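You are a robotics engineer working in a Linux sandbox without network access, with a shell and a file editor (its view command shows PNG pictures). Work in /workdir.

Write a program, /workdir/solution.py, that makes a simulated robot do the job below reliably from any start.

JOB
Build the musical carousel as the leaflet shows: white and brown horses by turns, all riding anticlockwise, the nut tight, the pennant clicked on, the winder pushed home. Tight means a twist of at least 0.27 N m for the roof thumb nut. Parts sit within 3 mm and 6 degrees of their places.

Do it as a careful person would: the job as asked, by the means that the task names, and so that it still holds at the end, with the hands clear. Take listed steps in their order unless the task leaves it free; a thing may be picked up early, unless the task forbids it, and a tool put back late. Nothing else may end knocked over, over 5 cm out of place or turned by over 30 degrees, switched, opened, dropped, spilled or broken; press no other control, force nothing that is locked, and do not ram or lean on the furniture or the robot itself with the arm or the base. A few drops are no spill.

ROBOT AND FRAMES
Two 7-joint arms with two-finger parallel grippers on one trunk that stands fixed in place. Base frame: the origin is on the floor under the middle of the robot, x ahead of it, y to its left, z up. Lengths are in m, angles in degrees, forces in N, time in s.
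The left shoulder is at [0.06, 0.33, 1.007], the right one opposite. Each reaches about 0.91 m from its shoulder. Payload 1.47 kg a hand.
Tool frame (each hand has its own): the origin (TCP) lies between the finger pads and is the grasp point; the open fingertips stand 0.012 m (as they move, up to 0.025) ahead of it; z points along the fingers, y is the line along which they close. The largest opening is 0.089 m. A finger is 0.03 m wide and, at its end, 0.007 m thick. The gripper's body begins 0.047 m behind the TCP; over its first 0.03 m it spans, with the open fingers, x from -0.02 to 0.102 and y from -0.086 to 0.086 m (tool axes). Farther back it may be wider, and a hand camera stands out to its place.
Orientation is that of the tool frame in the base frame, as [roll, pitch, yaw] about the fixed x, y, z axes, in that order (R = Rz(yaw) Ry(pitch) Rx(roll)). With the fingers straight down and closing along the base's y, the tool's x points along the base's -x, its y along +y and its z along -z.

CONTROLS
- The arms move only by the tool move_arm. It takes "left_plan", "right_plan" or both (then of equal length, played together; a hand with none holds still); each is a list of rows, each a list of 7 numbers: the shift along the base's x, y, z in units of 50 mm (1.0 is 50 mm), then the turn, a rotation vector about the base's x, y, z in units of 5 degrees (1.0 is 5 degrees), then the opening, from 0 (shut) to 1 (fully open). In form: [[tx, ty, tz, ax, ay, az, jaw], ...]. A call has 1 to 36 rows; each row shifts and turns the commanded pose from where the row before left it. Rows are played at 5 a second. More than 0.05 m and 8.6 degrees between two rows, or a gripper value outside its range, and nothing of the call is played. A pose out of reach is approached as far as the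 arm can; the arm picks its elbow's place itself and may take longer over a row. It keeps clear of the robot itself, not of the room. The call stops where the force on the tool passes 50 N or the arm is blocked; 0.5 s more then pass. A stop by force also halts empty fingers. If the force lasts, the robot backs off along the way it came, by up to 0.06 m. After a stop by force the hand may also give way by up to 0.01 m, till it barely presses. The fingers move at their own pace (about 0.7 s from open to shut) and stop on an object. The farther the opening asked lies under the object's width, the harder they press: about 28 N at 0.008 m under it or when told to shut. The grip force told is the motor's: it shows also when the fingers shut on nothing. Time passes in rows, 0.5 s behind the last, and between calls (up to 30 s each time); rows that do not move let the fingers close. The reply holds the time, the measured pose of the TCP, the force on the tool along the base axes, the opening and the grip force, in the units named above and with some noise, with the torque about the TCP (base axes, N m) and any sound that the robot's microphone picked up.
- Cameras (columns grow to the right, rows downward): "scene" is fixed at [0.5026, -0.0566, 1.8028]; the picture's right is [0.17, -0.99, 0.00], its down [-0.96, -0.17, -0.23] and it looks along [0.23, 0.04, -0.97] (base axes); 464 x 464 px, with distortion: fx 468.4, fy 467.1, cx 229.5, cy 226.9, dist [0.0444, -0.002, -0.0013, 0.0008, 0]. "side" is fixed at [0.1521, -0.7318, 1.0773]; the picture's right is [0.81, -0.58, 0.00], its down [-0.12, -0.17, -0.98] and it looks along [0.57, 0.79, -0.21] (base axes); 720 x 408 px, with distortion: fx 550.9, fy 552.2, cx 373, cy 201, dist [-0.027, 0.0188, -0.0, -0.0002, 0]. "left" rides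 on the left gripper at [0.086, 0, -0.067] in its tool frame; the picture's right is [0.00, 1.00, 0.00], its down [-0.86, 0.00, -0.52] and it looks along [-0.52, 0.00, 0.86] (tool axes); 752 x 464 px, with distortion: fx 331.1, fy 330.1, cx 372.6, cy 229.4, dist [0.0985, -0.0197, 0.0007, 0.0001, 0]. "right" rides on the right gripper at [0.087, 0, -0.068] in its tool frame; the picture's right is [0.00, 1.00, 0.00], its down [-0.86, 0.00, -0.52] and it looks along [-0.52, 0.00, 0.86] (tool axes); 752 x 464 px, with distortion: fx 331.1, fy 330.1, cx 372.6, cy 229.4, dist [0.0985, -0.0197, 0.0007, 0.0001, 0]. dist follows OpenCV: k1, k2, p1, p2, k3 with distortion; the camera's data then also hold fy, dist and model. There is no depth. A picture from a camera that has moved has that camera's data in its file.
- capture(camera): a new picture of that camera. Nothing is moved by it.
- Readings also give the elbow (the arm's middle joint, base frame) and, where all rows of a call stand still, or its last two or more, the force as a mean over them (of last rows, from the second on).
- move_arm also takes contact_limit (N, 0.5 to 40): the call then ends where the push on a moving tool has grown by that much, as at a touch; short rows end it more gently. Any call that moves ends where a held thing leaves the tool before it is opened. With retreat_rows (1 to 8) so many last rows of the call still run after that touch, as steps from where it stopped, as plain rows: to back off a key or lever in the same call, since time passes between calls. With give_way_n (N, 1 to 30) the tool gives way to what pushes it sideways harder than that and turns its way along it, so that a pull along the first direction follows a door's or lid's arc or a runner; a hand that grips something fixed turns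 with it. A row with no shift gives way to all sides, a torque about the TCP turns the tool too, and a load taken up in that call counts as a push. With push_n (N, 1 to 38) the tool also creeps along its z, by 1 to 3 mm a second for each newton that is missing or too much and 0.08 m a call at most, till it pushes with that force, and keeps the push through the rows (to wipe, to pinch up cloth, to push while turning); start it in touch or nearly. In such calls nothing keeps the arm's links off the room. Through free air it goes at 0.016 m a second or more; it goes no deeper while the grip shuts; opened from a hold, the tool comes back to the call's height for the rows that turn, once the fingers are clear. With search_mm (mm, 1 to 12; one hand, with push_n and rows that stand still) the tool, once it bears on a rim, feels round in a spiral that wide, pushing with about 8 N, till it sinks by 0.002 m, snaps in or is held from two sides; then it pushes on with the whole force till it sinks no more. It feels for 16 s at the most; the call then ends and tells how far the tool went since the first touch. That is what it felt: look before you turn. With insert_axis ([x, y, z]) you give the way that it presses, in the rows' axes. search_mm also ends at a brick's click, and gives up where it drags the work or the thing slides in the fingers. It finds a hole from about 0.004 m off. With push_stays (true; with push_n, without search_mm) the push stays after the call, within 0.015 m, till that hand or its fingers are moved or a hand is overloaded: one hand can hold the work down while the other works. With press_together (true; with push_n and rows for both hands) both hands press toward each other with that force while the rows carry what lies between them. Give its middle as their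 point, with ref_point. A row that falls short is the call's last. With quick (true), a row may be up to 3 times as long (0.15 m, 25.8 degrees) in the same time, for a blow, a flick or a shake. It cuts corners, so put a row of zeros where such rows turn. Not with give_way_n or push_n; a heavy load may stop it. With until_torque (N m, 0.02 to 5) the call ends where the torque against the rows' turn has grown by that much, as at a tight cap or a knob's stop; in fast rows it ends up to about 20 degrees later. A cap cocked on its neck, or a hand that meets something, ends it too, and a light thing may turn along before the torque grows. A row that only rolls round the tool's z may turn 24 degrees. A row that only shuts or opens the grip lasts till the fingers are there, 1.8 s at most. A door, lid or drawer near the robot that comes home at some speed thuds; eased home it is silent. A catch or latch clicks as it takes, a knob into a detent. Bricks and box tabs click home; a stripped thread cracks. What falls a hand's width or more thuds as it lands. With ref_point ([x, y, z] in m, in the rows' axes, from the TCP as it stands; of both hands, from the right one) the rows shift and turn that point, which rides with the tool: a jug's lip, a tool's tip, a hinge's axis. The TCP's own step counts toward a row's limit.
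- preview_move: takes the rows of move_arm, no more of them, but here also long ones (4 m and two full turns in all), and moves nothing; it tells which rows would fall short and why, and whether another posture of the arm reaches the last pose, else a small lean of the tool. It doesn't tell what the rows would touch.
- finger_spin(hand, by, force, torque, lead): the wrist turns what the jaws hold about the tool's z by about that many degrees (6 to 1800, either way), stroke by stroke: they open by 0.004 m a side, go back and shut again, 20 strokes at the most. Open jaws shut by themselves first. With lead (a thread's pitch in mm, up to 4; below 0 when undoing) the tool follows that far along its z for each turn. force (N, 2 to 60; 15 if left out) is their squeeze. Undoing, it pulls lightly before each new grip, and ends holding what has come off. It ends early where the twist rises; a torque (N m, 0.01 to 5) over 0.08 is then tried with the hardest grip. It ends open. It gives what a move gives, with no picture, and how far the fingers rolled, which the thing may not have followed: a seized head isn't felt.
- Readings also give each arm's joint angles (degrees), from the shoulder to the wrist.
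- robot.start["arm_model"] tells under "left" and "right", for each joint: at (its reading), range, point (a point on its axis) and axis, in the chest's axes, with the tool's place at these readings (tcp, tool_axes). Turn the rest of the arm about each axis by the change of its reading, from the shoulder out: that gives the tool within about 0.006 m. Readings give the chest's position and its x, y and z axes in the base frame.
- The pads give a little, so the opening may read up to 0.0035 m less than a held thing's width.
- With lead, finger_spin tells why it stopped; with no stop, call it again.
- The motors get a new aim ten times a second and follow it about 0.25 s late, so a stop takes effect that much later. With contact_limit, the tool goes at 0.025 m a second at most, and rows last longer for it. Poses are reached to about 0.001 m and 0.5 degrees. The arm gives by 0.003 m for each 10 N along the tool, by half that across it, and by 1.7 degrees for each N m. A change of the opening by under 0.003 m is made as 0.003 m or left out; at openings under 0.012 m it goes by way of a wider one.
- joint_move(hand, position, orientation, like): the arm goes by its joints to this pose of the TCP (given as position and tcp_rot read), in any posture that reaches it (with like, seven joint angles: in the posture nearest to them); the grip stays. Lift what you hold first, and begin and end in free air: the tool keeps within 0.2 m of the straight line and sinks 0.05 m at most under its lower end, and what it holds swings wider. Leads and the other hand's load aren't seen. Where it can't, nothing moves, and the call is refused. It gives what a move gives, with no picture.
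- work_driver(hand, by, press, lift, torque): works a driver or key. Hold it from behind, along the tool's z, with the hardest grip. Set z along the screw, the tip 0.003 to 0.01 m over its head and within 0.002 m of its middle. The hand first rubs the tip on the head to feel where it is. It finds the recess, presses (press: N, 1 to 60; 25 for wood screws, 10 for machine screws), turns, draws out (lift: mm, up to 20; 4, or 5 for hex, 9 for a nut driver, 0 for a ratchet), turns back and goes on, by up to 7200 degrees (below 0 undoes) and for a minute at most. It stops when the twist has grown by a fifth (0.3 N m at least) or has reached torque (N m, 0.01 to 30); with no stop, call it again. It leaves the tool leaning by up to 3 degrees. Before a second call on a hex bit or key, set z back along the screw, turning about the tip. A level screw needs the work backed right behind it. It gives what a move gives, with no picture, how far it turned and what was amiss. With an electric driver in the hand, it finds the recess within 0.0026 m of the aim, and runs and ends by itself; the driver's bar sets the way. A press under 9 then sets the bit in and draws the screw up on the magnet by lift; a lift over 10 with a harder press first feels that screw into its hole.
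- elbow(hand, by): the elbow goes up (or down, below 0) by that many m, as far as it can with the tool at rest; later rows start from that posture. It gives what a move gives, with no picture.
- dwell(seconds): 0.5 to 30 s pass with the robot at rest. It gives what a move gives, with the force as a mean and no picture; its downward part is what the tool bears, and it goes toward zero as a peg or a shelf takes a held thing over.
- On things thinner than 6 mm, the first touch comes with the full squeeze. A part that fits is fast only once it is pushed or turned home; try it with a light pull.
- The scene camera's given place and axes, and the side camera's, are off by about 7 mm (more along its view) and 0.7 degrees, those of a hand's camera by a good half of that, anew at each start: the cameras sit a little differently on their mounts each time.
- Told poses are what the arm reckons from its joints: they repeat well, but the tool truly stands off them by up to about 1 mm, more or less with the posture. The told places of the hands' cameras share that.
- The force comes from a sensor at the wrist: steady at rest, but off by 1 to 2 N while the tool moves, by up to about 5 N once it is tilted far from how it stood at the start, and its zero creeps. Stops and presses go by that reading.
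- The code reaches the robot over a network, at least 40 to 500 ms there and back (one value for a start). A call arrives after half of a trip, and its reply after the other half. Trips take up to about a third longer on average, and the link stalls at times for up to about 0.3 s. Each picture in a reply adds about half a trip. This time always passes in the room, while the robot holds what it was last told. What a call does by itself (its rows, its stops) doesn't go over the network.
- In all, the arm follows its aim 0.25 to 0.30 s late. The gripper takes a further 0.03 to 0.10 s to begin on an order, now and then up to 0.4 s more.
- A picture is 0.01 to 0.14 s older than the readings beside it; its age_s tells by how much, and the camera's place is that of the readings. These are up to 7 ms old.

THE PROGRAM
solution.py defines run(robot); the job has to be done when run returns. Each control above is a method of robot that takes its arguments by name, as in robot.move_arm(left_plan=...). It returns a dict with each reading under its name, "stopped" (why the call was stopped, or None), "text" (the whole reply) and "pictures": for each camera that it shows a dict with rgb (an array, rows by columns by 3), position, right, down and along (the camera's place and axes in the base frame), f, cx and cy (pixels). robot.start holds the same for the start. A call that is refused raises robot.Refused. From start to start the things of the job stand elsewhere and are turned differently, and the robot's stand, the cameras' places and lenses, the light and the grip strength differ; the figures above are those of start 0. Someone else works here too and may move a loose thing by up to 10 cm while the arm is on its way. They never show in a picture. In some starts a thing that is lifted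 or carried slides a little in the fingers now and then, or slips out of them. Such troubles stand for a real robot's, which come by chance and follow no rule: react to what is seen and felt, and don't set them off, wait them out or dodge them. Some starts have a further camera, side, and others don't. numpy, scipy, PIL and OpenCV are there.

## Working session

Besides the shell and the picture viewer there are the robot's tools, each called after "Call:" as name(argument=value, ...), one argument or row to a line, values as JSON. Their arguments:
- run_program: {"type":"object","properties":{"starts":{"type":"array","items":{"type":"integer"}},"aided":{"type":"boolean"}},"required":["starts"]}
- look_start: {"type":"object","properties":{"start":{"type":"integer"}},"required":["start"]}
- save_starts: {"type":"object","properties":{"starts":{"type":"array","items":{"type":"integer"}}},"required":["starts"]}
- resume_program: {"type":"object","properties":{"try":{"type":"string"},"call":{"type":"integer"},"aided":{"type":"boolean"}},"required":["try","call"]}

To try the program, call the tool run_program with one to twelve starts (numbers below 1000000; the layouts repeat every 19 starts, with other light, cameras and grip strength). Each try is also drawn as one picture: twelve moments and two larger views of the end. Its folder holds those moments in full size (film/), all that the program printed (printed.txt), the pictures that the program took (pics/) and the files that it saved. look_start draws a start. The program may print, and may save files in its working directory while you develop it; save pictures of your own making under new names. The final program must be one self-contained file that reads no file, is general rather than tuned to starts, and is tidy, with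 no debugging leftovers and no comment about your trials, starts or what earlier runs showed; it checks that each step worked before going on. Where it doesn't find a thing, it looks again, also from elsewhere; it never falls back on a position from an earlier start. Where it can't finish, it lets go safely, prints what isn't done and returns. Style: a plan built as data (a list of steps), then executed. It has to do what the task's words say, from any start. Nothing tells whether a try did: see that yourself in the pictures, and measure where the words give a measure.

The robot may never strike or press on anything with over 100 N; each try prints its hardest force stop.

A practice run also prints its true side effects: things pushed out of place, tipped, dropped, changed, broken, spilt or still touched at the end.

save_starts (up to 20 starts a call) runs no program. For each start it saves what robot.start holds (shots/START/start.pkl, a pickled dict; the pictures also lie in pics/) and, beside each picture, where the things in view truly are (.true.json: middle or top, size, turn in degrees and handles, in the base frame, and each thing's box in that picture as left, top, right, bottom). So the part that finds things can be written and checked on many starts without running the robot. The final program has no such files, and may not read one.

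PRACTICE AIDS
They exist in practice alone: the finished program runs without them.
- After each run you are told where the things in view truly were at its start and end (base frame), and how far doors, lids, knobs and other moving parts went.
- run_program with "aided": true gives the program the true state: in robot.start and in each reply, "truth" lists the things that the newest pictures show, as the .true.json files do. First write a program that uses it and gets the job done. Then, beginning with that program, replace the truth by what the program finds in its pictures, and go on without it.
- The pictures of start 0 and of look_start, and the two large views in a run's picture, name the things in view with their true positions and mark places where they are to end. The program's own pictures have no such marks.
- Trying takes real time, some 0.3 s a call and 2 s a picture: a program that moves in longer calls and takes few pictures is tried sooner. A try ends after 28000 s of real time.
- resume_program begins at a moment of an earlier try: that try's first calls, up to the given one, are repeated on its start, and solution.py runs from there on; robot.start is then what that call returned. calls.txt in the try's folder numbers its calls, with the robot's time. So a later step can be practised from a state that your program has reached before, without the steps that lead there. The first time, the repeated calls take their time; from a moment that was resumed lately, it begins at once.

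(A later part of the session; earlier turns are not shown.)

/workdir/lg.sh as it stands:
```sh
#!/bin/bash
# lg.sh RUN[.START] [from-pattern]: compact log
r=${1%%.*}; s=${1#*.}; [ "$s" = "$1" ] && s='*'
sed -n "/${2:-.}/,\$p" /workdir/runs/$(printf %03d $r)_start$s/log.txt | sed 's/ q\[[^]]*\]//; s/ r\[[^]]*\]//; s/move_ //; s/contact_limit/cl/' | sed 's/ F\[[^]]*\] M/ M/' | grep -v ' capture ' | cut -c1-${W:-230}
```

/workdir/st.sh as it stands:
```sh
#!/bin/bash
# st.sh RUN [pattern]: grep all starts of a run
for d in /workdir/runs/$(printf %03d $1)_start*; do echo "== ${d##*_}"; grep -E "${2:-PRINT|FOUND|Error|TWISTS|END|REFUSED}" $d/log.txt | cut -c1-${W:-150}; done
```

Call:
run_program(
  starts=[88,89,90,91,92,93,94,95,96,97,98,99],
)

```text
start 88: the program ran to its end; ended at 1267 s after 598 calls; force stops 0; side effects: none; picture: runs/040_start88/film.png
truly, at the start (base frame, m): carousel drum middle [0.709, 0.016, 0.854], turned -90.0 degrees; music movement middle [0.584, 0.183, 0.762], turned -90.0 degrees; drum cover middle [0.779, 0.298, 0.756], turned -90.0 degrees; carousel platform middle [0.619, 0.301, 0.758], turned -90.0 degrees; white carousel horse middle [0.581, -0.12, 0.797], turned -90.0 degrees; brown carousel horse middle [0.581, -0.21, 0.797], turned -90.0 degrees; white carousel horse middle [0.581, -0.3, 0.797], turned -90.0 degrees; brown carousel horse middle [0.646, -0.164, 0.797], turned -90.0 degrees; mirror column middle [0.645, -0.267, 0.792], turned -90.0 degrees; carousel roof middle [0.77, -0.257, 0.769], turned -90.0 degrees; carousel winder middle [0.659, 0.182, 0.764], turned -90.0 degrees; roof thumb nut middle [0.579, 0.108, 0.761], turned -90.0 degrees; carousel pennant middle [0.579, -0.029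, 0.768], turned -90.0 degrees
truly, at the end (base frame, m): carousel drum middle [0.712, 0.017, 0.854], turned -91.0 degrees; music movement middle [0.711, -0.012, 0.774], turned -91.0 degrees; drum cover middle [0.711, 0.018, 0.796], turned -91.0 degrees; carousel platform middle [0.711, 0.018, 0.813], turned -90.0 degrees; white carousel horse middle [0.713, -0.027, 0.856], turned -2.0 degrees; brown carousel horse middle [0.756, 0.018, 0.856], turned 87.0 degrees; white carousel horse middle [0.711, 0.063, 0.856], turned 179.0 degrees; brown carousel horse middle [0.668, 0.017, 0.856], turned -91.0 degrees; mirror column middle [0.711, 0.018, 0.865], turned -96.0 degrees; carousel roof middle [0.711, 0.018, 0.928], turned -91.0 degrees; carousel winder middle [0.711, -0.055, 0.773], turned -91.0 degrees; roof thumb nut middle [0.712, 0.018, 0.961], turned -83.0 degrees; carousel pennant middle [0.711, 0.012, 0.985], turned -91.0 degrees
The carousel is built.

start 89: the program ran to its end; ended at 1293 s after 625 calls; force stops 0; side effects: none; picture: runs/040_start89/film.png
truly, at the start (base frame, m): carousel drum middle [0.71, -0.002, 0.854], turned -90.0 degrees; music movement middle [0.585, 0.165, 0.762], turned -90.0 degrees; drum cover middle [0.78, 0.28, 0.756], turned -90.0 degrees; carousel platform middle [0.62, 0.283, 0.758], turned -90.0 degrees; white carousel horse middle [0.581, -0.137, 0.797], turned -90.0 degrees; brown carousel horse middle [0.581, -0.227, 0.797], turned -90.0 degrees; white carousel horse middle [0.581, -0.317, 0.797], turned -90.0 degrees; brown carousel horse middle [0.646, -0.182, 0.797], turned -90.0 degrees; mirror column middle [0.645, -0.285, 0.792], turned -90.0 degrees; carousel roof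 middle [0.77, -0.275, 0.769], turned -90.0 degrees; carousel winder middle [0.66, 0.164, 0.764], turned -90.0 degrees; roof thumb nut middle [0.58, 0.09, 0.761], turned -90.0 degrees; carousel pennant middle [0.58, -0.047, 0.768], turned -90.0 degrees; carousel project board middle [0.71, 0.0, 0.751], turned -90.0 degrees
truly, at the end (base frame, m): carousel drum middle [0.714, 0.002, 0.854], turned -92.0 degrees; music movement middle [0.713, -0.026, 0.774], turned -92.0 degrees; drum cover middle [0.714, 0.003, 0.796], turned -90.0 degrees; carousel platform middle [0.714, 0.003, 0.813], turned -91.0 degrees; white carousel horse middle [0.715, -0.041, 0.856], turned -3.0 degrees; brown carousel horse middle [0.668, 0.002, 0.856], turned -93.0 degrees; white carousel horse middle [0.713, 0.047, 0.856], turned 179.0 degrees; brown carousel horse middle [0.761, 0.004, 0.856], turned 87.0 degrees; mirror column middle [0.714, 0.003, 0.865], turned -97.0 degrees; carousel roof middle [0.714, 0.003, 0.928], turned -92.0 degrees; carousel winder middle [0.711, -0.07, 0.773], turned -92.0 degrees; roof thumb nut middle [0.714, 0.003, 0.961], turned -97.0 degrees; carousel pennant middle [0.714, -0.004, 0.985], turned -91.0 degrees
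Once more, since the nut isn't where it was.
The carousel is built.

start 90: the program ran to its end; ended at 1911 s after 823 calls; force stops 0; side effects: none; picture: runs/040_start90/film.png
truly, at the start (base frame, m): carousel drum middle [0.71, 0.014, 0.854], turned -91.0 degrees; music movement middle [0.588, 0.183, 0.762], turned -91.0 degrees; drum cover middle [0.785, 0.294, 0.756], turned -91.0 degrees; carousel platform middle [0.625, 0.3, 0.758], turned -91.0 degrees; white carousel horse middle [0.579, -0.12, 0.797], turned -91.0 degrees; brown carousel horse middle [0.577, -0.21, 0.797], turned -91.0 degrees; white carousel horse middle [0.575, -0.3, 0.797], turned -91.0 degrees; brown carousel horse middle [0.643, -0.166, 0.797], turned -91.0 degrees; mirror column middle [0.64, -0.268, 0.792], turned -91.0 degrees; carousel roof middle [0.765, -0.261, 0.769], turned -91.0 degrees; carousel winder middle [0.663, 0.181, 0.764], turned -91.0 degrees; roof thumb nut middle [0.582, 0.108, 0.761], turned -91.0 degrees; carousel pennant middle [0.579, -0.029, 0.768], turned -91.0 degrees; carousel project board middle [0.71, 0.015, 0.751], turned -91.0 degrees
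truly, at the end (base frame, m): carousel drum middle [0.713, 0.023, 0.854], turned -91.0 degrees; music movement middle [0.713, -0.005, 0.774], turned -91.0 degrees; drum cover middle [0.713, 0.025, 0.796], turned -90.0 degrees; carousel platform middle [0.713, 0.025, 0.813], turned -90.0 degrees; white carousel horse middle [0.715, -0.019, 0.856], turned -2.0 degrees; brown carousel horse middle [0.669, 0.023, 0.856], turned -90.0 degrees; white carousel horse middle [0.711, 0.07, 0.856], turned 180.0 degrees; brown carousel horse middle [0.76, 0.027, 0.856], turned 88.0 degrees; mirror column middle [0.713, 0.025, 0.865], turned -91.0 degrees; carousel roof middle [0.713, 0.025, 0.928], turned -91.0 degrees; carousel winder middle [0.701, -0.059, 0.752], turned -44.0 degrees; roof thumb nut middle [0.713, 0.025, 0.961], turned -85.0 degrees; carousel pennant middle [0.713, 0.018, 0.985], turned -90.0 degrees
Once more, since the winder doesn't find its way in.
Once more, since no hand can take the winder as it lies.
Once more, since no hand can take the winder as it lies.
Once more, since no hand can take the winder as it lies.
Once more, since no hand can take the winder as it lies.
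Once more, since no hand can take the winder as it lies.
Stopped, since no hand can take the winder as it lies.
Not done: push home the winder, level the winder.

start 91: the program ran to its end; ended at 1334 s after 600 calls; force stops 0; side effects: none; picture: runs/040_start91/film.png
truly, at the start (base frame, m): carousel drum middle [0.705, -0.013, 0.854], turned -92.0 degrees; music movement middle [0.585, 0.157, 0.762], turned -92.0 degrees; drum cover middle [0.783, 0.266, 0.756], turned -92.0 degrees; carousel platform middle [0.624, 0.274, 0.758], turned -92.0 degrees; white carousel horse middle [0.572, -0.145, 0.797], turned -92.0 degrees; brown carousel horse middle [0.57, -0.235, 0.797], turned -92.0 degrees; white carousel horse middle [0.567, -0.325, 0.797], turned -92.0 degrees; brown carousel horse middle [0.636, -0.192, 0.797], turned -92.0 degrees; mirror column middle [0.631, -0.294, 0.792], turned -92.0 degrees; carousel roof middle [0.757, -0.288, 0.769], turned -92.0 degrees; carousel winder middle [0.66, 0.154, 0.764], turned -92.0 degrees; roof thumb nut middle [0.578, 0.082, 0.761], turned -92.0 degrees; carousel pennant middle [0.574, -0.054, 0.768], turned -92.0 degrees; carousel project board middle [0.705, -0.012, 0.751], turned -92.0 degrees
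truly, at the end (base frame, m): carousel drum middle [0.707, -0.009, 0.854], turned -93.0 degrees; music movement middle [0.706, -0.037, 0.774], turned -94.0 degrees; drum cover middle [0.707, -0.007, 0.796], turned -96.0 degrees; carousel platform middle [0.707, -0.007, 0.813], turned -93.0 degrees; white carousel horse middle [0.707, -0.052, 0.856], turned -4.0 degrees; brown carousel horse middle [0.664, -0.006, 0.856], turned -92.0 degrees; white carousel horse middle [0.707, 0.038, 0.856], turned 179.0 degrees; brown carousel horse middle [0.752, -0.009, 0.856], turned 87.0 degrees; mirror column middle [0.707, -0.007, 0.865], turned -85.0 degrees; carousel roof middle [0.707, -0.007, 0.928], turned -93.0 degrees; carousel winder middle [0.703, -0.081, 0.773], turned -93.0 degrees; roof thumb nut middle [0.707, -0.007, 0.961], turned -85.0 degrees; carousel pennant middle [0.707, -0.014, 0.985], turned -92.0 degrees
Once more, since the cover isn't where it was.
The carousel is built.

start 92: the program ran to its end; ended at 1474 s after 678 calls; force stops 0; side effects: none; picture: runs/040_start92/film.png
truly, at the start (base frame, m): carousel drum middle [0.714, 0.016, 0.854], turned -90.0 degrees; music movement middle [0.59, 0.183, 0.762], turned -90.0 degrees; drum cover middle [0.785, 0.297, 0.756], turned -90.0 degrees; carousel platform middle [0.625, 0.301, 0.758], turned -90.0 degrees; white carousel horse middle [0.586, -0.12, 0.797], turned -90.0 degrees; brown carousel horse middle [0.586, -0.21, 0.797], turned -90.0 degrees; white carousel horse middle [0.585, -0.3, 0.797], turned -90.0 degrees; brown carousel horse middle [0.65, -0.165, 0.797], turned -90.0 degrees; mirror column middle [0.649, -0.268, 0.792], turned -90.0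 degrees; carousel roof middle [0.774, -0.258, 0.769], turned -90.0 degrees; carousel winder middle [0.665, 0.182, 0.764], turned -90.0 degrees; roof thumb nut middle [0.584, 0.108, 0.761], turned -90.0 degrees; carousel pennant middle [0.584, -0.029, 0.768], turned -90.0 degrees; carousel project board middle [0.714, 0.017, 0.751], turned -90.0 degrees
truly, at the end (base frame, m): carousel drum middle [0.717, 0.022, 0.854], turned -91.0 degrees; music movement middle [0.717, -0.007, 0.774], turned -92.0 degrees; drum cover middle [0.716, 0.023, 0.796], turned -91.0 degrees; carousel platform middle [0.717, 0.023, 0.813], turned -91.0 degrees; white carousel horse middle [0.718, -0.022, 0.856], turned -3.0 degrees; brown carousel horse middle [0.672, 0.021, 0.856], turned -93.0 degrees; white carousel horse middle [0.716, 0.067, 0.856], turned 180.0 degrees; brown carousel horse middle [0.762, 0.024, 0.856], turned 88.0 degrees; mirror column middle [0.717, 0.023, 0.865], turned -91.0 degrees; carousel roof middle [0.717, 0.023, 0.928], turned -91.0 degrees; carousel winder middle [0.716, -0.051, 0.773], turned -91.0 degrees; roof thumb nut middle [0.717, 0.023, 0.961], turned -76.0 degrees; carousel pennant middle [0.716, 0.016, 0.985], turned -91.0 degrees
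Once more, since the first white horse sits 0.5 mm and 3.7 degrees off.
Once more, since the second white horse sits 0.9 mm and 4.5 degrees off.
Once more, since the roof slipped out of the fingers.
Once more, since the nut sits 4.7 mm and 1.1 degrees off.
The carousel is built.

start 93: the program ran to its end; ended at 1284 s after 614 calls; force stops 0; side effects: none; picture: runs/040_start93/film.png
truly, at the start (base frame, m): carousel drum middle [0.701, 0.003, 0.854], turned -92.0 degrees; music movement middle [0.58, 0.173, 0.762], turned -92.0 degrees; drum cover middle [0.778, 0.283, 0.756], turned -92.0 degrees; carousel platform middle [0.618, 0.29, 0.758], turned -92.0 degrees; white carousel horse middle [0.569, -0.129, 0.797], turned -92.0 degrees; brown carousel horse middle [0.566, -0.219, 0.797], turned -92.0 degrees; white carousel horse middle [0.564, -0.309, 0.797], turned -92.0 degrees; brown carousel horse middle [0.632, -0.176, 0.797], turned -92.0 degrees; mirror column middle [0.628, -0.279, 0.792], turned -92.0 degrees; carousel roof middle [0.753, -0.272, 0.769], turned -92.0 degrees; carousel winder middle [0.655, 0.17, 0.764], turned -92.0 degrees; roof thumb nut middle [0.573, 0.098, 0.761], turned -92.0 degrees; carousel pennant middle [0.57, -0.039, 0.768], turned -92.0 degrees; carousel project board middle [0.701, 0.005, 0.751], turned -92.0 degrees
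truly, at the end (base frame, m): carousel drum middle [0.703, 0.005, 0.854], turned -91.0 degrees; music movement middle [0.702, -0.024, 0.774], turned -91.0 degrees; drum cover middle [0.703, 0.006, 0.796], turned -92.0 degrees; carousel platform middle [0.703, 0.006, 0.813], turned -90.0 degrees; white carousel horse middle [0.703, -0.039, 0.856], turned -2.0 degrees; brown carousel horse middle [0.658, 0.004, 0.856], turned -93.0 degrees; white carousel horse middle [0.701, 0.051, 0.856], turned 178.0 degrees; brown carousel horse middle [0.749, 0.007, 0.856], turned 86.0 degrees; mirror column middle [0.703, 0.006, 0.865], turned -92.0 degrees; carousel roof middle [0.703, 0.006, 0.928], turned -92.0 degrees; carousel winder middle [0.701, -0.068, 0.773], turned -91.0 degrees; roof thumb nut middle [0.703, 0.006, 0.961], turned -83.0 degrees; carousel pennant middle [0.702, -0.001, 0.985], turned -92.0 degrees
The carousel is built.

start 94: the program ran to its end; ended at 1800 s after 755 calls; force stops 0; side effects: none; picture: runs/040_start94/film.png
truly, at the start (base frame, m): carousel drum middle [0.704, 0.007, 0.854], turned -91.0 degrees; music movement middle [0.583, 0.176, 0.762], turned -91.0 degrees; drum cover middle [0.781, 0.287, 0.756], turned -91.0 degrees; carousel platform middle [0.621, 0.294, 0.758], turned -91.0 degrees; white carousel horse middle [0.573, -0.126, 0.797], turned -91.0 degrees; brown carousel horse middle [0.571, -0.216, 0.797], turned -91.0 degrees; white carousel horse middle [0.568, -0.306, 0.797], turned -91.0 degrees; brown carousel horse middle [0.636, -0.172, 0.797], turned -91.0 degrees; mirror column middle [0.633, -0.275, 0.792], turned -91.0 degrees; carousel roof middle [0.758, -0.268, 0.769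], turned -91.0 degrees; carousel winder middle [0.658, 0.174, 0.764], turned -91.0 degrees; roof thumb nut middle [0.576, 0.102, 0.761], turned -91.0 degrees; carousel pennant middle [0.573, -0.035, 0.768], turned -91.0 degrees; carousel project board middle [0.704, 0.009, 0.751], turned -91.0 degrees
truly, at the end (base frame, m): carousel drum middle [0.71, 0.01, 0.854], turned -94.0 degrees; music movement middle [0.708, -0.018, 0.774], turned -95.0 degrees; drum cover middle [0.71, 0.011, 0.796], turned -95.0 degrees; carousel platform middle [0.71, 0.012, 0.813], turned -95.0 degrees; white carousel horse middle [0.709, -0.033, 0.856], turned -5.0 degrees; brown carousel horse middle [0.755, 0.01, 0.856], turned 85.0 degrees; white carousel horse middle [0.713, 0.058, 0.856], turned 176.0 degrees; brown carousel horse middle [0.666, 0.014, 0.856], turned -96.0 degrees; mirror column middle [0.71, 0.012, 0.865], turned -96.0 degrees; carousel roof middle [0.71, 0.012, 0.928], turned -95.0 degrees; carousel winder middle [0.705, -0.062, 0.773], turned -94.0 degrees; roof thumb nut middle [0.71, 0.012, 0.961], turned -84.0 degrees; carousel pennant middle [0.71, 0.005, 0.985], turned -94.0 degrees
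Once more, since the platform slipped out of the fingers.
Once more, since the column slipped out of the fingers.
Once more, since the nut isn't where it was.
The carousel is built.

start 95: the program ran to its end; ended at 1355 s after 625 calls; force stops 0; side effects: none; picture: runs/040_start95/film.png
truly, at the start (base frame, m): carousel drum middle [0.704, -0.012, 0.854], turned -91.0 degrees; music movement middle [0.582, 0.157, 0.762], turned -91.0 degrees; drum cover middle [0.779, 0.268, 0.756], turned -91.0 degrees; carousel platform middle [0.62, 0.274, 0.758], turned -91.0 degrees; white carousel horse middle [0.573, -0.146, 0.797], turned -91.0 degrees; brown carousel horse middle [0.572, -0.236, 0.797], turned -91.0 degrees; white carousel horse middle [0.57, -0.326, 0.797], turned -91.0 degrees; brown carousel horse middle [0.637, -0.192, 0.797], turned -91.0 degrees; mirror column middle [0.634, -0.295, 0.792], turned -91.0 degrees; carousel roof middle [0.759, -0.287, 0.769], turned -91.0 degrees; carousel winder middle [0.657, 0.155, 0.764], turned -91.0 degrees; roof thumb nut middle [0.576, 0.082, 0.761], turned -91.0 degrees; carousel pennant middle [0.573, -0.055, 0.768], turned -91.0 degrees; carousel project board middle [0.704, -0.011, 0.751], turned -91.0 degrees
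truly, at the end (base frame, m): carousel drum middle [0.708, -0.009, 0.854], turned -93.0 degrees; music movement middle [0.707, -0.037, 0.774], turned -93.0 degrees; drum cover middle [0.708, -0.008, 0.796], turned -93.0 degrees; carousel platform middle [0.708, -0.008, 0.813], turned -91.0 degrees; white carousel horse middle [0.708, -0.054, 0.856], turned -4.0 degrees; brown carousel horse middle [0.663, -0.007, 0.856], turned -94.0 degrees; white carousel horse middle [0.709, 0.037, 0.856], turned 179.0 degrees; brown carousel horse middle [0.753, -0.007, 0.856], turned 86.0 degrees; mirror column middle [0.708, -0.008, 0.865], turned -93.0 degrees; carousel roof middle [0.708, -0.008, 0.928], turned -93.0 degrees; carousel winder middle [0.704, -0.081, 0.773], turned -93.0 degrees; roof thumb nut middle [0.708, -0.008, 0.961], turned -82.0 degrees; carousel pennant middle [0.708, -0.015, 0.985], turned -90.0 degrees
Once more, since the winder sits 0.8 mm and 7.1 degrees off.
The carousel is built.

start 96: the program ran to its end; ended at 1376 s after 646 calls; force stops 0; side effects: none; picture: runs/040_start96/film.png
truly, at the start (base frame, m): carousel drum middle [0.707, 0.003, 0.854], turned -90.0 degrees; music movement middle [0.582, 0.17, 0.762], turned -90.0 degrees; drum cover middle [0.777, 0.284, 0.756], turned -90.0 degrees; carousel platform middle [0.617, 0.288, 0.758], turned -90.0 degrees; white carousel horse middle [0.578, -0.133, 0.797], turned -90.0 degrees; brown carousel horse middle [0.578, -0.223, 0.797], turned -90.0 degrees; white carousel horse middle [0.578, -0.313, 0.797], turned -90.0 degrees; brown carousel horse middle [0.643, -0.178, 0.797], turned -90.0 degrees; mirror column middle [0.641, -0.281, 0.792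], turned -90.0 degrees; carousel roof middle [0.766, -0.271, 0.769], turned -90.0 degrees; carousel winder middle [0.657, 0.169, 0.764], turned -90.0 degrees; roof thumb nut middle [0.577, 0.095, 0.761], turned -90.0 degrees; carousel pennant middle [0.577, -0.042, 0.768], turned -90.0 degrees
truly, at the end (base frame, m): carousel drum middle [0.712, 0.006, 0.854], turned -93.0 degrees; music movement middle [0.711, -0.022, 0.774], turned -93.0 degrees; drum cover middle [0.712, 0.007, 0.796], turned -92.0 degrees; carousel platform middle [0.712, 0.007, 0.813], turned -94.0 degrees; white carousel horse middle [0.711, -0.037, 0.856], turned -4.0 degrees; brown carousel horse middle [0.758, 0.006, 0.856], turned 86.0 degrees; white carousel horse middle [0.715, 0.052, 0.856], turned 178.0 degrees; brown carousel horse middle [0.668, 0.008, 0.856], turned -93.0 degrees; mirror column middle [0.712, 0.008, 0.865], turned -97.0 degrees; carousel roof middle [0.712, 0.008, 0.928], turned -93.0 degrees; carousel winder middle [0.708, -0.066, 0.773], turned -93.0 degrees; roof thumb nut middle [0.712, 0.008, 0.961], turned -83.0 degrees; carousel pennant middle [0.712, 0.001, 0.985], turned -93.0 degrees
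Once more, since the first brown horse sits 0.9 mm and 4.6 degrees off.
The carousel is built.

start 97: the program ran to its end; ended at 1626 s after 736 calls; force stops 0; side effects: none; picture: runs/040_start97/film.png
truly, at the start (base frame, m): carousel drum middle [0.704, 0.017, 0.854], turned -92.0 degrees; music movement middle [0.584, 0.188, 0.762], turned -92.0 degrees; drum cover middle [0.782, 0.297, 0.756], turned -92.0 degrees; carousel platform middle [0.622, 0.304, 0.758], turned -92.0 degrees; white carousel horse middle [0.571, -0.114, 0.797], turned -92.0 degrees; brown carousel horse middle [0.569, -0.204, 0.797], turned -92.0 degrees; white carousel horse middle [0.566, -0.294, 0.797], turned -92.0 degrees; brown carousel horse middle [0.635, -0.161, 0.797], turned -92.0 degrees; mirror column middle [0.63, -0.264, 0.792], turned -92.0 degrees; carousel roof middle [0.756, -0.258, 0.769], turned -92.0 degrees; carousel winder middle [0.659, 0.185, 0.764], turned -92.0 degrees; roof thumb nut middle [0.577, 0.113, 0.761], turned -92.0 degrees; carousel pennant middle [0.572, -0.024, 0.768], turned -92.0 degrees; carousel project board middle [0.704, 0.019, 0.751], turned -92.0 degrees
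truly, at the end (base frame, m): carousel drum middle [0.707, 0.023, 0.854], turned -94.0 degrees; music movement middle [0.706, -0.005, 0.774], turned -94.0 degrees; drum cover middle [0.708, 0.025, 0.796], turned -94.0 degrees; carousel platform middle [0.707, 0.025, 0.813], turned -95.0 degrees; white carousel horse middle [0.706, -0.02, 0.856], turned -7.0 degrees; brown carousel horse middle [0.663, 0.027, 0.856], turned -93.0 degrees; white carousel horse middle [0.709, 0.07, 0.856], turned 178.0 degrees; brown carousel horse middle [0.752, 0.023, 0.856], turned 84.0 degrees; mirror column middle [0.707, 0.025, 0.865], turned -94.0 degrees; carousel roof middle [0.708, 0.025, 0.928], turned -94.0 degrees; carousel winder middle [0.702, -0.048, 0.773], turned -94.0 degrees; roof thumb nut middle [0.708, 0.025, 0.961], turned -85.0 degrees; carousel pennant middle [0.707, 0.018, 0.985], turned -95.0 degrees
Once more, since the winder isn't to be seen in its place.
The carousel is built.

start 98: the program ran to its end; ended at 1231 s after 576 calls; force stops 0; side effects: none; picture: runs/040_start98/film.png
truly, at the start (base frame, m): carousel drum middle [0.71, -0.002, 0.854], turned -90.0 degrees; music movement middle [0.585, 0.165, 0.762], turned -90.0 degrees; drum cover middle [0.78, 0.28, 0.756], turned -90.0 degrees; carousel platform middle [0.62, 0.283, 0.758], turned -90.0 degrees; white carousel horse middle [0.581, -0.137, 0.797], turned -90.0 degrees; brown carousel horse middle [0.581, -0.227, 0.797], turned -90.0 degrees; white carousel horse middle [0.581, -0.317, 0.797], turned -90.0 degrees; brown carousel horse middle [0.646, -0.182, 0.797], turned -90.0 degrees; mirror column middle [0.645, -0.285, 0.792], turned -90.0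 degrees; carousel roof middle [0.77, -0.275, 0.769], turned -90.0 degrees; carousel winder middle [0.66, 0.164, 0.764], turned -90.0 degrees; roof thumb nut middle [0.58, 0.09, 0.761], turned -90.0 degrees; carousel pennant middle [0.58, -0.047, 0.768], turned -90.0 degrees; carousel project board middle [0.71, 0.0, 0.751], turned -90.0 degrees
truly, at the end (base frame, m): carousel drum middle [0.713, 0.002, 0.854], turned -91.0 degrees; music movement middle [0.712, -0.026, 0.774], turned -92.0 degrees; drum cover middle [0.713, 0.004, 0.796], turned -90.0 degrees; carousel platform middle [0.713, 0.004, 0.813], turned -91.0 degrees; white carousel horse middle [0.715, -0.041, 0.856], turned -2.0 degrees; brown carousel horse middle [0.667, 0.002, 0.856], turned -94.0 degrees; white carousel horse middle [0.712, 0.047, 0.856], turned 180.0 degrees; brown carousel horse middle [0.76, 0.005, 0.856], turned 87.0 degrees; mirror column middle [0.713, 0.004, 0.865], turned -91.0 degrees; carousel roof middle [0.713, 0.004, 0.928], turned -91.0 degrees; carousel winder middle [0.712, -0.07, 0.773], turned -91.0 degrees; roof thumb nut middle [0.713, 0.004, 0.961], turned -82.0 degrees; carousel pennant middle [0.713, -0.003, 0.985], turned -90.0 degrees
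The carousel is built.

start 99: the program ran to its end; ended at 2348 s after 1018 calls; force stops 0; side effects: none; picture: runs/040_start99/film.png
truly, at the start (base frame, m): carousel drum middle [0.706, -0.018, 0.854], turned -91.0 degrees; music movement middle [0.585, 0.151, 0.762], turned -91.0 degrees; drum cover middle [0.782, 0.262, 0.756], turned -91.0 degrees; carousel platform middle [0.622, 0.269, 0.758], turned -91.0 degrees; white carousel horse middle [0.574, -0.151, 0.797], turned -91.0 degrees; brown carousel horse middle [0.572, -0.241, 0.797], turned -91.0 degrees; white carousel horse middle [0.57, -0.331, 0.797], turned -91.0 degrees; brown carousel horse middle [0.638, -0.197, 0.797], turned -91.0 degrees; mirror column middle [0.635, -0.3, 0.792], turned -91.0 degrees; carousel roof middle [0.76, -0.293, 0.769], turned -91.0 degrees; carousel winder middle [0.66, 0.149, 0.764], turned -91.0 degrees; roof thumb nut middle [0.578, 0.077, 0.761], turned -91.0 degrees; carousel pennant middle [0.575, -0.06, 0.768], turned -91.0 degrees; carousel project board middle [0.706, -0.016, 0.751], turned -91.0 degrees
truly, at the end (base frame, m): carousel drum middle [0.709, -0.01, 0.854], turned -92.0 degrees; music movement middle [0.708, -0.039, 0.774], turned -93.0 degrees; drum cover middle [0.709, -0.009, 0.796], turned -93.0 degrees; carousel platform middle [0.709, -0.009, 0.813], turned -92.0 degrees; white carousel horse middle [0.709, -0.055, 0.856], turned -3.0 degrees; brown carousel horse middle [0.665, -0.009, 0.856], turned -93.0 degrees; white carousel horse middle [0.708, 0.037, 0.856], turned 179.0 degrees; brown carousel horse middle [0.755, -0.009, 0.856], turned 87.0 degrees; mirror column middle [0.709, -0.009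, 0.865], turned -84.0 degrees; carousel roof middle [0.709, -0.009, 0.928], turned -92.0 degrees; carousel winder middle [0.706, -0.083, 0.773], turned -92.0 degrees; roof thumb nut middle [0.709, -0.009, 0.961], turned -86.0 degrees; carousel pennant middle [0.708, -0.016, 0.985], turned -93.0 degrees
Once more, since the fingers slip on the nut at 0.02 N m.
Once more, since the fingers slip on the nut at 0.12 N m.
Once more, since the winder isn't to be seen in its place.
Once more, since the fingers didn't get hold of the winder.
Once more, since the fingers didn't get hold of the winder.
Once more, since no hand can take the winder as it lies.
Once more, since no hand can take the winder as it lies.
Once more, since the fingers didn't get hold of the winder.
Stopped, since the fingers didn't get hold of the winder.
Not done: push home the winder, level the winder.
```

```bash
cd /workdir; W=150 ./st.sh 40 TWISTS; echo; grep -n "STEP\|PRINT" runs/040_start90/log.txt | cut -c1-110 | tail -14
```

```text
== start88
TWISTS [0. 0.28 0.35 0.37 0.44] 27.6
== start89
TWISTS [0. 0.05 0.21 0.29 0.3 0.37 0.31 0.32 0.34 0.38] 28.6
== start90
TWISTS [0. 0.22 0.22 0.25 0.25 0.35 0.18 0.12 0.03 -0.04 -0.07 -0.07 -0.15] 27.9
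TWISTS [0. 0.07 0.13 0.18 0.32 0.28 0.21 0.17 0.15 0.13 0.06 0.01 -0.04] 27.4
TWISTS [0. 0.14 0.03 0.2 0.2 0.29 0.24 0.12 0.12 0.01 0. -0.04 -0.09] 27.8
== start91
TWISTS [0. 0.22 0.27 0.3 0.37 0.37] 27.4
== start92
TWISTS [0. 0.16 0.26 0.3 0.28 0.23 0.19 0.2 0.23 0.36 0.38] 28.1
== start93
TWISTS [0. 0.22 0.22 0.19 0.19 0.16 0.1 0.09 0.22 0.31 0.32 0.34 0.41] 28.1
== start94
TWISTS [0. 0.28 0.28 0.33 0.25 0.12 0.16 0.05 0.05 0.03 0.1 0.19 0.31] 27.4
TWISTS [0. 0.26 0.26 0.34 0.26 0.16 0.13 0.12 -0.01 -0.05 -0.1 -0.1 -0.01] 28.2
TWISTS [0. 0.17 0.21 0.27 0.33 0.15 0.15 0.09 -0.01 -0.11 -0.14 -0.1 0.01] 28.1
== start95
TWISTS [0. 0.21 0.3 0.37 0.32 0.25 0.21 0.23 0.2 0.09 0.14 0.28 0.34] 28.3
TWISTS [0. 0.19 0.3 0.36 0.28 0.23 0.21 0.16 0.15 0.16 0.08 0.15 0.14] 27.6
== start96
TWISTS [0. 0.2 0.26 0.33 0.27 0.27 0.2 0.18 0.15 0.14 0.13 0.3 0.37] 27.6
TWISTS [0. 0.23 0.32 0.37 0.42] 28.3
== start97
TWISTS [0. 0.21 0.16 0.28 0.31 0.23 0.17 0.15 0.07 0.02 -0.03 -0.03 0.08] 28.1
TWISTS [0. 0.15 0.23 0.28 0.32 0.33 0.17 0.11 0.1 -0.01 -0.03 -0.08 -0.04] 28.4
TWISTS [0. -0. 0.05 0.26 0.26 0.28 0.19 0.11 0.04 0.06 -0.07 -0.11 -0.13] 27.6
== start98
TWISTS [0. 0.23 0.29 0.36 0.39] 27.9
== start99
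TWISTS [0. 0.02 0.02 0.01 0.02 -0.04 -0.05 -0.07 -0.08 -0.07 -0.13 -0.11 -0.12] 27.5
TWISTS [0. -0. -0.01 -0.01 -0.03 -0.02 -0.03 -0.06 -0.08 -0.06 -0.07 -0.11 -0.14] 27.8
TWISTS [0. -0.01 -0.02 -0.02 0. -0.02 -0.02 -0.08 -0.05 -0.09 -0.14 -0.11 -0.15] 27.8
TWISTS [0. -0. -0.03 -0.02 -0.01 -0.05 -0.08 -0.09 -0.1 -0.1 -0.14 -0.13 -0.19] 28.0
TWISTS [0. -0.01 0.02 0.01 -0.03 -0.08 -0.06 -0.06 -0.11 -0.1 -0.13 -0.15 -0.18] 27.9
TWISTS [0. 0.01 -0.02 0.05 0.09 0.1 0.03 -0.01 0.09 0.08 0.11 0.09 0.15] 27.8
TWISTS [0. 0.26 0.19 0.31 0.33 0.36 0.25 0.14 0.15 0.09 -0.01 -0.01 -0.07] 28.2
TWISTS [0. 0.09 0.11 0.22 0.3 0.32 0.19 0.21 0.18 0.1 0.08 -0.01 -0.06] 27.9

444:STEP screw on the nut left heading -60 tilt 25 [1.47 -2.55 30.93 | -134.23 -77.50 yaw -60.00]
609:STEP grasp the winder right heading 180 tilt 35 [23.42 -0.00 17.90 | -0.00 -145.00 yaw 180.00]
620:STEP tighten the nut left heading -150 tilt 60 [-3.54 -2.05 23.46 | -60.00 103.92 yaw -150.00]
708:STEP set in the pennant right heading 165 tilt 42 [7.28 -1.95 30.07 | -35.72 -133.30 yaw 165.00]
741:STEP click on the pennant left heading 0 tilt 40 [-4.33 0.00 45.00 | 0.00 140.00 yaw 0.00]
762:STEP push home the winder right heading 180 tilt 35 [23.42 -0.00 17.90 | -0.00 -145.00 yaw 180.00]
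827:PRINT Once more, since the winder doesn't find its way in.
872:PRINT Once more, since no hand can take the winder as it lies.
914:PRINT Once more, since no hand can take the winder as it lies.
953:PRINT Once more, since no hand can take the winder as it lies.
992:PRINT Once more, since no hand can take the winder as it lies.
1037:PRINT Once more, since no hand can take the winder as it lies.
1076:PRINT Stopped, since no hand can take the winder as it lies.
1077:PRINT Not done: push home the winder, level the winder.
```

```bash
cd /workdir; W=150 ./lg.sh 40.90 | awk '/STEP push home/{n++} n==1' | sed -n 1,42p | grep -v REFIT; echo ......; W=150 ./lg.sh 40.90 | awk '/STEP push home/{n++} n>=2' | sed -n 1,68p | grep -v REFIT
```

```text
STEP push home the winder right heading 180 tilt 25 [20.87 0.00 17.79 | -0.00 -155.00 yaw 180.00]
 #44 l n18 t136 p[499.1 480.1 1030.4] M[-0.21 -0.41 0.14] T[0.12 -0.01 -0.02] w88.8 g0
 #45 r n20 t142 p[662.6 135.2 837.5] M[-0.05 -0.13 -0.19] T[0.04 -0.03 -0.02] w49.9 g0
TAKE winder [-0.10 -0.28 0.00 | 0.31 0.74 yaw 1.45] err [0.46 0.57 0.17 | 0.01 0.08 yaw 0.06] dru 83/24 cov 70/110 pla 80/237 win 82/98 nut 79/107
 #47 r n3 t144 p[662.3 146. 813.3] F[-0.3 -0.2 -0.4] T[0.04 -0.05 -0.02] w44.0 g0
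 #48 r n7 {'cl': 4} t146 p[663.6 159.4 782.5] F[-0.4 -0.4 -0.1] T[0.06 -0.06 -0.02] w44.0 g0
 #49 r n2 t148 p[662.8 160.5 781.3] F[-0.4 -0.4 -0.2] T[0.06 -0.05 -0.02] w44.0 g0
 #50 r n2 t149 p[662.8 159.5 781.9] F[-0.4 -0.2 -0.4] T[0.06 -0.05 -0.02] w44.0 g0
 #51 r n2 t150 p[662.7 159.6 782. ] M[-0.41 -0.21 -0.33] T[0.06 -0.05 -0.02] w28.0 g28
 #52 r n4 t152 p[662.8 159.7 806.9] F[-0.6 -0.2 -0.2] T[0.03 -0.08 -0.04] w28.0 g28
 #53 r n20 t160 p[707.5 -103.5 791.7] M[-0.37 0. -0.49] T[0.05 -0.06 -0.02] w28.0 g28
CHECKPOINT 53 lined winder cpu 41
SIGHT [0.51 0.13 -0.21 | 0.08 0.12 yaw -0.31] base [-0.11 0.20 -0.02 | 0.00 0.00 yaw 0.02] [0.6, 0.25, 0.81, 0.77]
 #56 r n2 t164 p[708.4 -100. 791. ] F[-0.5 -0.2 -0.2] T[0.04 -0.07 -0.02] w28.0 g28
 #57 r n5 t166 p[708. -96.6 790.8] F[-0.6 -0.4 0. ] T[0.04 -0.08 -0.03] w28.0 g28
AT [17.13 -0.13 -0.37 | -0.16 -0.07 yaw -0.10] [709.47 15.16 749.02 | 0.00 0.00 yaw -90.95]
 #59 r n5 t169 p[707.8 -92.4 790.8] F[-0.4 -0.3 -0.2] T[0.07 -0.08 -0.04] w28.0 g28
AT [13.04 -0.42 -0.38 | -0.16 -0.07 yaw -0.12] [709.46 15.27 749.02 | 0.00 0.00 yaw -90.94]
 #61 r n5 t171 p[707.9 -89.2 791.1] F[-0.2 -0.5 -0.1] T[0.06 -0.09 -0.04] w28.0 g28
AT [9.78 -0.05 -0.08 | -0.16 -0.07 yaw 0.06] [709.40 15.21 749.02 | 0.00 0.00 yaw -91.11]
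 #63 r n5 t173 p[708. -85. 790.9] F[-0.1 -0.2 -0.1] T[0.03 -0.07 -0.03] w28.0 g29
AT [5.67 -0.07 -0.29 | -0.16 -0.07 yaw 0.02] [709.39 15.30 749.02 | 0.00 0.00 yaw -91.08]
 #65 r n5 t176 p[707.9 -82. 790.9] F[-0.2 -0.2 -0.1] T[0.06 -0.09 -0.05] w28.0 g28
AT [2.82 -0.70 -0.29 | -0.16 -0.07 yaw -0.27] [709.47 15.45 749.02 | 0.00 0.00 yaw -90.78]
 #67 r n5 t178 p[707.9 -79.5 791.1] F[-0.7 -2.7 0. ] T[0.04 -0.05 0. ] w28.0 g28
AT [0.34 -0.44 -0.13 | -0.25 -0.17 yaw -0.11] [709.30 15.44 749.02 | 0.00 0.00 yaw -90.91]
 #69 r n4 t180 p[708.3 -77.1 791.4] F[-0.3 -3.1 -0.1] T[0.02 -0.04 -0.02] w28.0 g28
AT [-1.50 -0.51 0.32 | -0.25 0.23 yaw -0.37] [709.57 16.13 749.01 | 0.00 0.00 yaw -90.74]
 #71 r n2 t182 p[707.9 -75.7 790.1] M[-0.42 -0.98 -0.13] T[0.07 -0.05 -0.02] w36.0 g0
 #72 r n6 t184 p[708.2 -101.7 845.2] M[-0.63 -0.33 -0.09] T[0.07 -0.07 -0.04] w36.0 g0
LEFT winder [0.21 -0.19 -0.01 | -1.01 3.50 yaw 0.19] dru 81/603 cov 70/137 pla 61/312 roo 69/24 mov 78/78 swhor 77/71 fbhor 53/221 win 78/72 nut 94/49
CHECKPOINT 74 done cpu 48
STEP set in the cover left heading 30 tilt 40 [-3.93 -2.27 34.44 | -70.00 121.24 yaw 30.00]
 #75 r n20 t191 p[499.7 -480.2 1029.7] M[-0.48 -0.46 -0.15] T[0.05 -0.03 0. ] w36.0 g0
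 #76 l n15 t195 p[764.1 330.6 828.3] M[1.35 -0.46 -0.15] T[0.08 0.04 -0.03] w49.9 g0
TAKE cover [-0.55 0.07 -0.02 | 0.00 0.00 yaw -0.00] err [0.82 0.52 -0.48 | -0.13 0.09 yaw -0.01] dru 72/351 cov 81/189 pla 63/126 roo 69/32 col 69/25 
 #78 l n3 t197 p[771.9 316.5 810.6] F[1. -1. -0.2] T[0.1 0.08 -0.04] w40.0 g0
 #79 l n7 {'cl': 4} t200 p[782.3 297.6 783. ] F[1.1 -0.8 0.2] T[0.12 0.12 -0.05] w40.0 g0
 #80 l n2 t201 p[782.3 297.8 783.6] F[1.1 -0.7 0.1] T[0.1 0.11 -0.07] w40.0 g0
 #81 l n2 t202 p[782.3 297.8 783.6] M[0.99 -0.82 0.16] T[0.11 0.13 -0.06] w24.0 g28
......
STEP push home the winder right heading 180 tilt 35 [23.42 -0.00 17.90 | -0.00 -145.00 yaw 180.00]
 #572 l n18 t1189 p[500.2 479. 1030.1] M[0.02 -0.01 -0.12] T[0.09 -0.01 -0.02] w16.8 g0
 #573 r n18 t1194 p[707.6 -111.3 840.8] M[-0.16 -0.06 -0.82] T[0.11 -0.05 -0.03] w49.9 g0
TAKE winder [0.86 0.67 -0.16 | 1.01 2.91 yaw -0.48] err [0.60 0.03 0.32 | -0.02 -0.01 yaw -0.04] dru 79/222 cov 93/29 pla 84/180 col 90/88 fwhor 53/57
 #575 r n3 t1196 p[708.8 -99.8 820.3] F[-0.4 -0.4 -0.5] T[0.1 -0.06 -0.03] w44.0 g0
 #576 r n8 {'cl': 4} t1198 p[710. -80.3 790.6] F[-0.3 -0.5 -0.5] T[0.12 -0.03 -0.02] w44.0 g0
 #577 r n2 t1199 p[709.1 -80.4 792.1] F[-0.2 -0.5 -0.8] T[0.13 -0.03 -0.01] w44.0 g0
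 #578 r n2 t1200 p[708.9 -80.1 790.7] F[-0.3 -0.4 -0.7] T[0.11 -0.05 -0.02] w44.0 g0
 #579 r n2 t1202 p[710. -80. 791.] F[-0.2 -0.3 -0.7] T[0.1 -0.03 -0.02] w44.0 g0
 #580 r n2 t1203 p[708.8 -79.7 791.2] F[-0.3 -0.4 -0.8] T[0.13 -0.05 -0.03] w44.0 g0
 #581 r n2 t1204 p[708.9 -79.8 791.1] M[-0.32 -0.48 -0.7 ] T[0.11 -0.05 -0.03] w28.5 g28
 #582 l n36 t1213 p[546.7 -43.1 857.4] F[-0.4 0.2 0.2] T[-0.01 -0.01 -0.04] w88.8 g0
 #583 l n3 t1214 p[547.9 -56.7 853.2] M[-0.21 -0.42 0.19] T[0.03 0. 0.02] w88.8 g0
CHECKPOINT 583 lined winder cpu 157
 #584 r n4 t1216 p[709.1 -79. 791.3] F[-0.5 -2.8 -0.6] T[0.05 -0.09 -0.06] w28.5 g28
AT [1.70 0.69 0.14 | 0.00 -0.20 yaw -0.07] [710.60 19.18 748.86 | 0.00 0.00 yaw -91.29]
 #586 r n7 t1218 p[708.8 -100.1 791.5] M[-0.43 -0.48 -0.6 ] T[0.12 -0.07 -0.04] w28.5 g28
SIGHT [0.56 2.32 -1.84 | -0.54 1.02 yaw -7.98] base [-0.15 0.20 -0.04 | 0.00 0.00 yaw 0.22] [0.64, 0.83, 0.63, 0.61]
 #589 r n2 t1222 p[709.8 -97.6 792.9] F[-0.3 -0.4 -0.9] T[0.11 -0.04 -0.02] w28.5 g28
 #590 r n5 t1223 p[709.6 -94.4 793.1] F[-0.5 -0.9 -0.8] T[0.14 -0.06 -0.04] w28.5 g28
AT [17.06 -0.02 0.01 | -0.15 0.05 yaw 0.09] [710.46 19.39 748.81 | 0.00 0.00 yaw -91.12]
 #592 r n5 t1226 p[709.9 -94.2 793.1] F[-1.5 -5.3 -0.2] T[0.09 -0.04 0.02] w28.5 g28
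AT [16.89 0.43 -0.06 | -0.20 -0.16 yaw 0.05] [710.32 19.35 748.80 | 0.00 0.00 yaw -91.13]
 #594 r n4 t1228 p[709.6 -97.7 792.6] M[-0.44 -0.54 -0.99] T[0.12 -0.05 -0.03] w28.5 g28
SIGHT [0.37 0.10 0.05 | -0.25 -0.25 yaw -0.37] base [-0.10 0.28 -0.03 | 0.00 0.00 yaw 0.19] [0.58, 0.76, 0.64, 0.71]
 #597 r n2 t1231 p[710.7 -97.6 793.8] F[-0.4 -0.4 -0.8] T[0.11 -0.05 -0.03] w28.5 g28
 #598 r n2 t1232 p[709.2 -97.5 793.7] F[-0.6 -0.4 -0.8] T[0.11 -0.07 -0.04] w28.5 g28
 #599 r n2 t1233 p[710.4 -97.6 792.6] F[-0.7 -0.5 -0.9] T[0.12 -0.08 -0.05] w28.5 g28
 #600 r n5 t1235 p[710.3 -94.1 792.4] F[-0.4 -0.5 -0.7] T[0.1 -0.05 -0.04] w28.5 g28
AT [17.21 0.50 -0.65 | -0.41 -0.12 yaw -0.42] [710.29 19.60 748.77 | 0.00 0.00 yaw -90.97]
 #602 r n5 t1237 p[710.7 -93.9 792.4] F[-1.5 -5.3 0. ] T[0.05 -0.04 0.02] w28.5 g28
AT [17.23 1.01 -0.76 | -0.45 -0.43 yaw -0.47] [710.18 19.72 748.76 | 0.00 0.00 yaw -90.97]
 #604 r n4 t1240 p[709.8 -96.9 792.5] M[-0.65 -0.61 -0.76] T[0.13 -0.08 -0.05] w28.5 g28
SIGHT [-0.11 -0.13 0.05 | -0.29 0.36 yaw 0.18] base [0.25 0.43 -0.02 | 0.00 0.00 yaw -0.15] [0.61, 0.74, 0.65, 0.66]
 #607 r n2 t1242 p[709.5 -97.4 793.3] F[-0.7 -0.7 -0.5] T[0.12 -0.09 -0.05] w28.5 g28
 #608 r n5 t1244 p[710.5 -93.9 793.1] F[-0.9 -0.7 -0.7] T[0.13 -0.12 -0.07] w28.5 g28
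AT [17.35 0.80 -0.10 | -0.18 -0.28 yaw 0.03] [710.38 19.74 748.74 | 0.00 0.00 yaw -91.13]
 #610 r n5 t1246 p[710.9 -93.8 793.1] F[-1.6 -4.4 -0.2] T[0.08 -0.09 -0.02] w28.5 g28
AT [17.39 1.18 -0.16 | -0.15 -0.47 yaw -0.11] [710.38 19.82 748.73 | 0.00 0.00 yaw -91.09]
 #612 r n4 t1249 p[709.7 -96.7 793.3] M[-0.56 -0.75 -0.72] T[0.15 -0.07 -0.04] w28.5 g28
CHECKPOINT 612 trouble cpu 165
 #613 r n2 t1250 p[710.2 -98.6 793. ] F[-0.6 -0.7 -0.7] T[0.14 -0.07 -0.04] w28.5 g28
 #614 r n3 {'cl': 4} t1251 p[709.6 -108.8 793.6] F[-0.5 -0.5 -0.8] T[0.11 -0.06 -0.04] w28.5 g28
 #615 l n36 t1259 p[501.1 464.7 1025.5] F[0.3 0.1 0.2] T[0.01 0.04 -0.03] w88.8 g0
 #616 l n3 t1261 p[500.1 479.7 1030.2] M[0.24 -0.11 0.03] T[0. 0.02 -0.03] w88.8 g0
 #617 r n4 t1263 p[711.2 -82.5 812.3] M[-1.02 -4. -1.52] T[0.05 -0.06 -0.01] w28.5 g28
 #618 r n4 {'cl': 4} t1264 p[711.2 -81.2 803.8] F[-0.5 -2.7 -0.7] T[0.08 -0.08 -0.05] w28.0 g28 STOP stopped in row 4 (right hand): touch
 #619 r n3 {'cl': 4} t1266 p[710.1 -80.3 793.9] F[-1. -2.3 2.2] T[0.2 -0.05 -0.01] w28.0 g28
PRINT Once more, since the winder doesn't find its way in.
 #620 l n2 t1267 p[500. 479.7 1030.2] M[0.22 0.05 0.39] T[0.02 0.04 -0.03] w88.8 g0
 #621 r n2 t1268 p[710.2 -81.4 791.7] M[-0.7 -0.83 -0.16] T[0.14 -0.05 -0.04] w36.0 g0
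 #622 r n13 {'cl': 8} t1271 p[714.7 -114.9 841.3] F[-0.4 -0.3 -0.6] T[0.09 -0.05 -0.03] w36.0 g0
 #623 r n18 t1276 p[500. -481.2 1030.6] M[-0.54 -0.78 -0.23] T[0.06 -0.04 0. ] w36.0 g0
 #624 l n36 t1285 p[567.5 8.1 882. ] F[-0.3 -0.7 -0.4] T[0.11 -0.08 0.03] w88.8 g0
 #625 l n7 t1287 p[634.7 -96.9 835.2] M[-0.09 -0.52 -0.23] T[0.03 -0.07 -0.02] w88.8 g0
 #626 r n16 t1291 p[734.7 -153.3 924.2] M[-0.19 -0.29 -0.39] T[0.09 -0.07 -0.01] w88.3 g0
FOLLOW 0.22 > 0.23 [0.00 0.00 0.00 | 0.00 0.00 yaw -0.00] [73.59 -0.01 24.00 | -0.01 -0.03 yaw -0.32]
FOLLOW 0.28 > 0.33 [0.00 -0.00 0.00 | 0.00 0.00 yaw 0.00] [73.58 -0.00 24.00 | -0.02 -0.05 yaw -0.25]
LEFT winder [-1.65 -0.43 0.32 | 0.13 -0.22 yaw -1.10] dru 56/358 cov 60/166 pla 72/448 roo 80/164 col 69/193 fwhor 66/65 swhor 67/475 fbhor 67/283 sbh
 #629 l n2 t1301 p[634.6 -96.9 835.2] M[-0.45 -0.01 -0.07] T[0.01 -0.06 -0.04] w88.8 g0
 #630 r n2 t1302 p[734.6 -153.5 924.1] M[-0.37 -0.69 -0.47] T[0.11 -0.06 -0.01] w88.3 g0
 #631 l n36 t1310 p[507.1 413.9 1009.7] F[0.4 0.5 -0.3] T[-0.07 0.06 -0.02] w88.8 g0
 #632 l n7 t1313 p[501.4 479.2 1029.8] M[0.4 0.03 0.14] T[0.04 0.07 -0.03] w88.8 g0
 #633 r n16 t1317 p[500.9 -480.1 1030.3] M[-0.36 -0.96 -0.54] T[0.09 -0.04 0. ] w88.3 g0
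```

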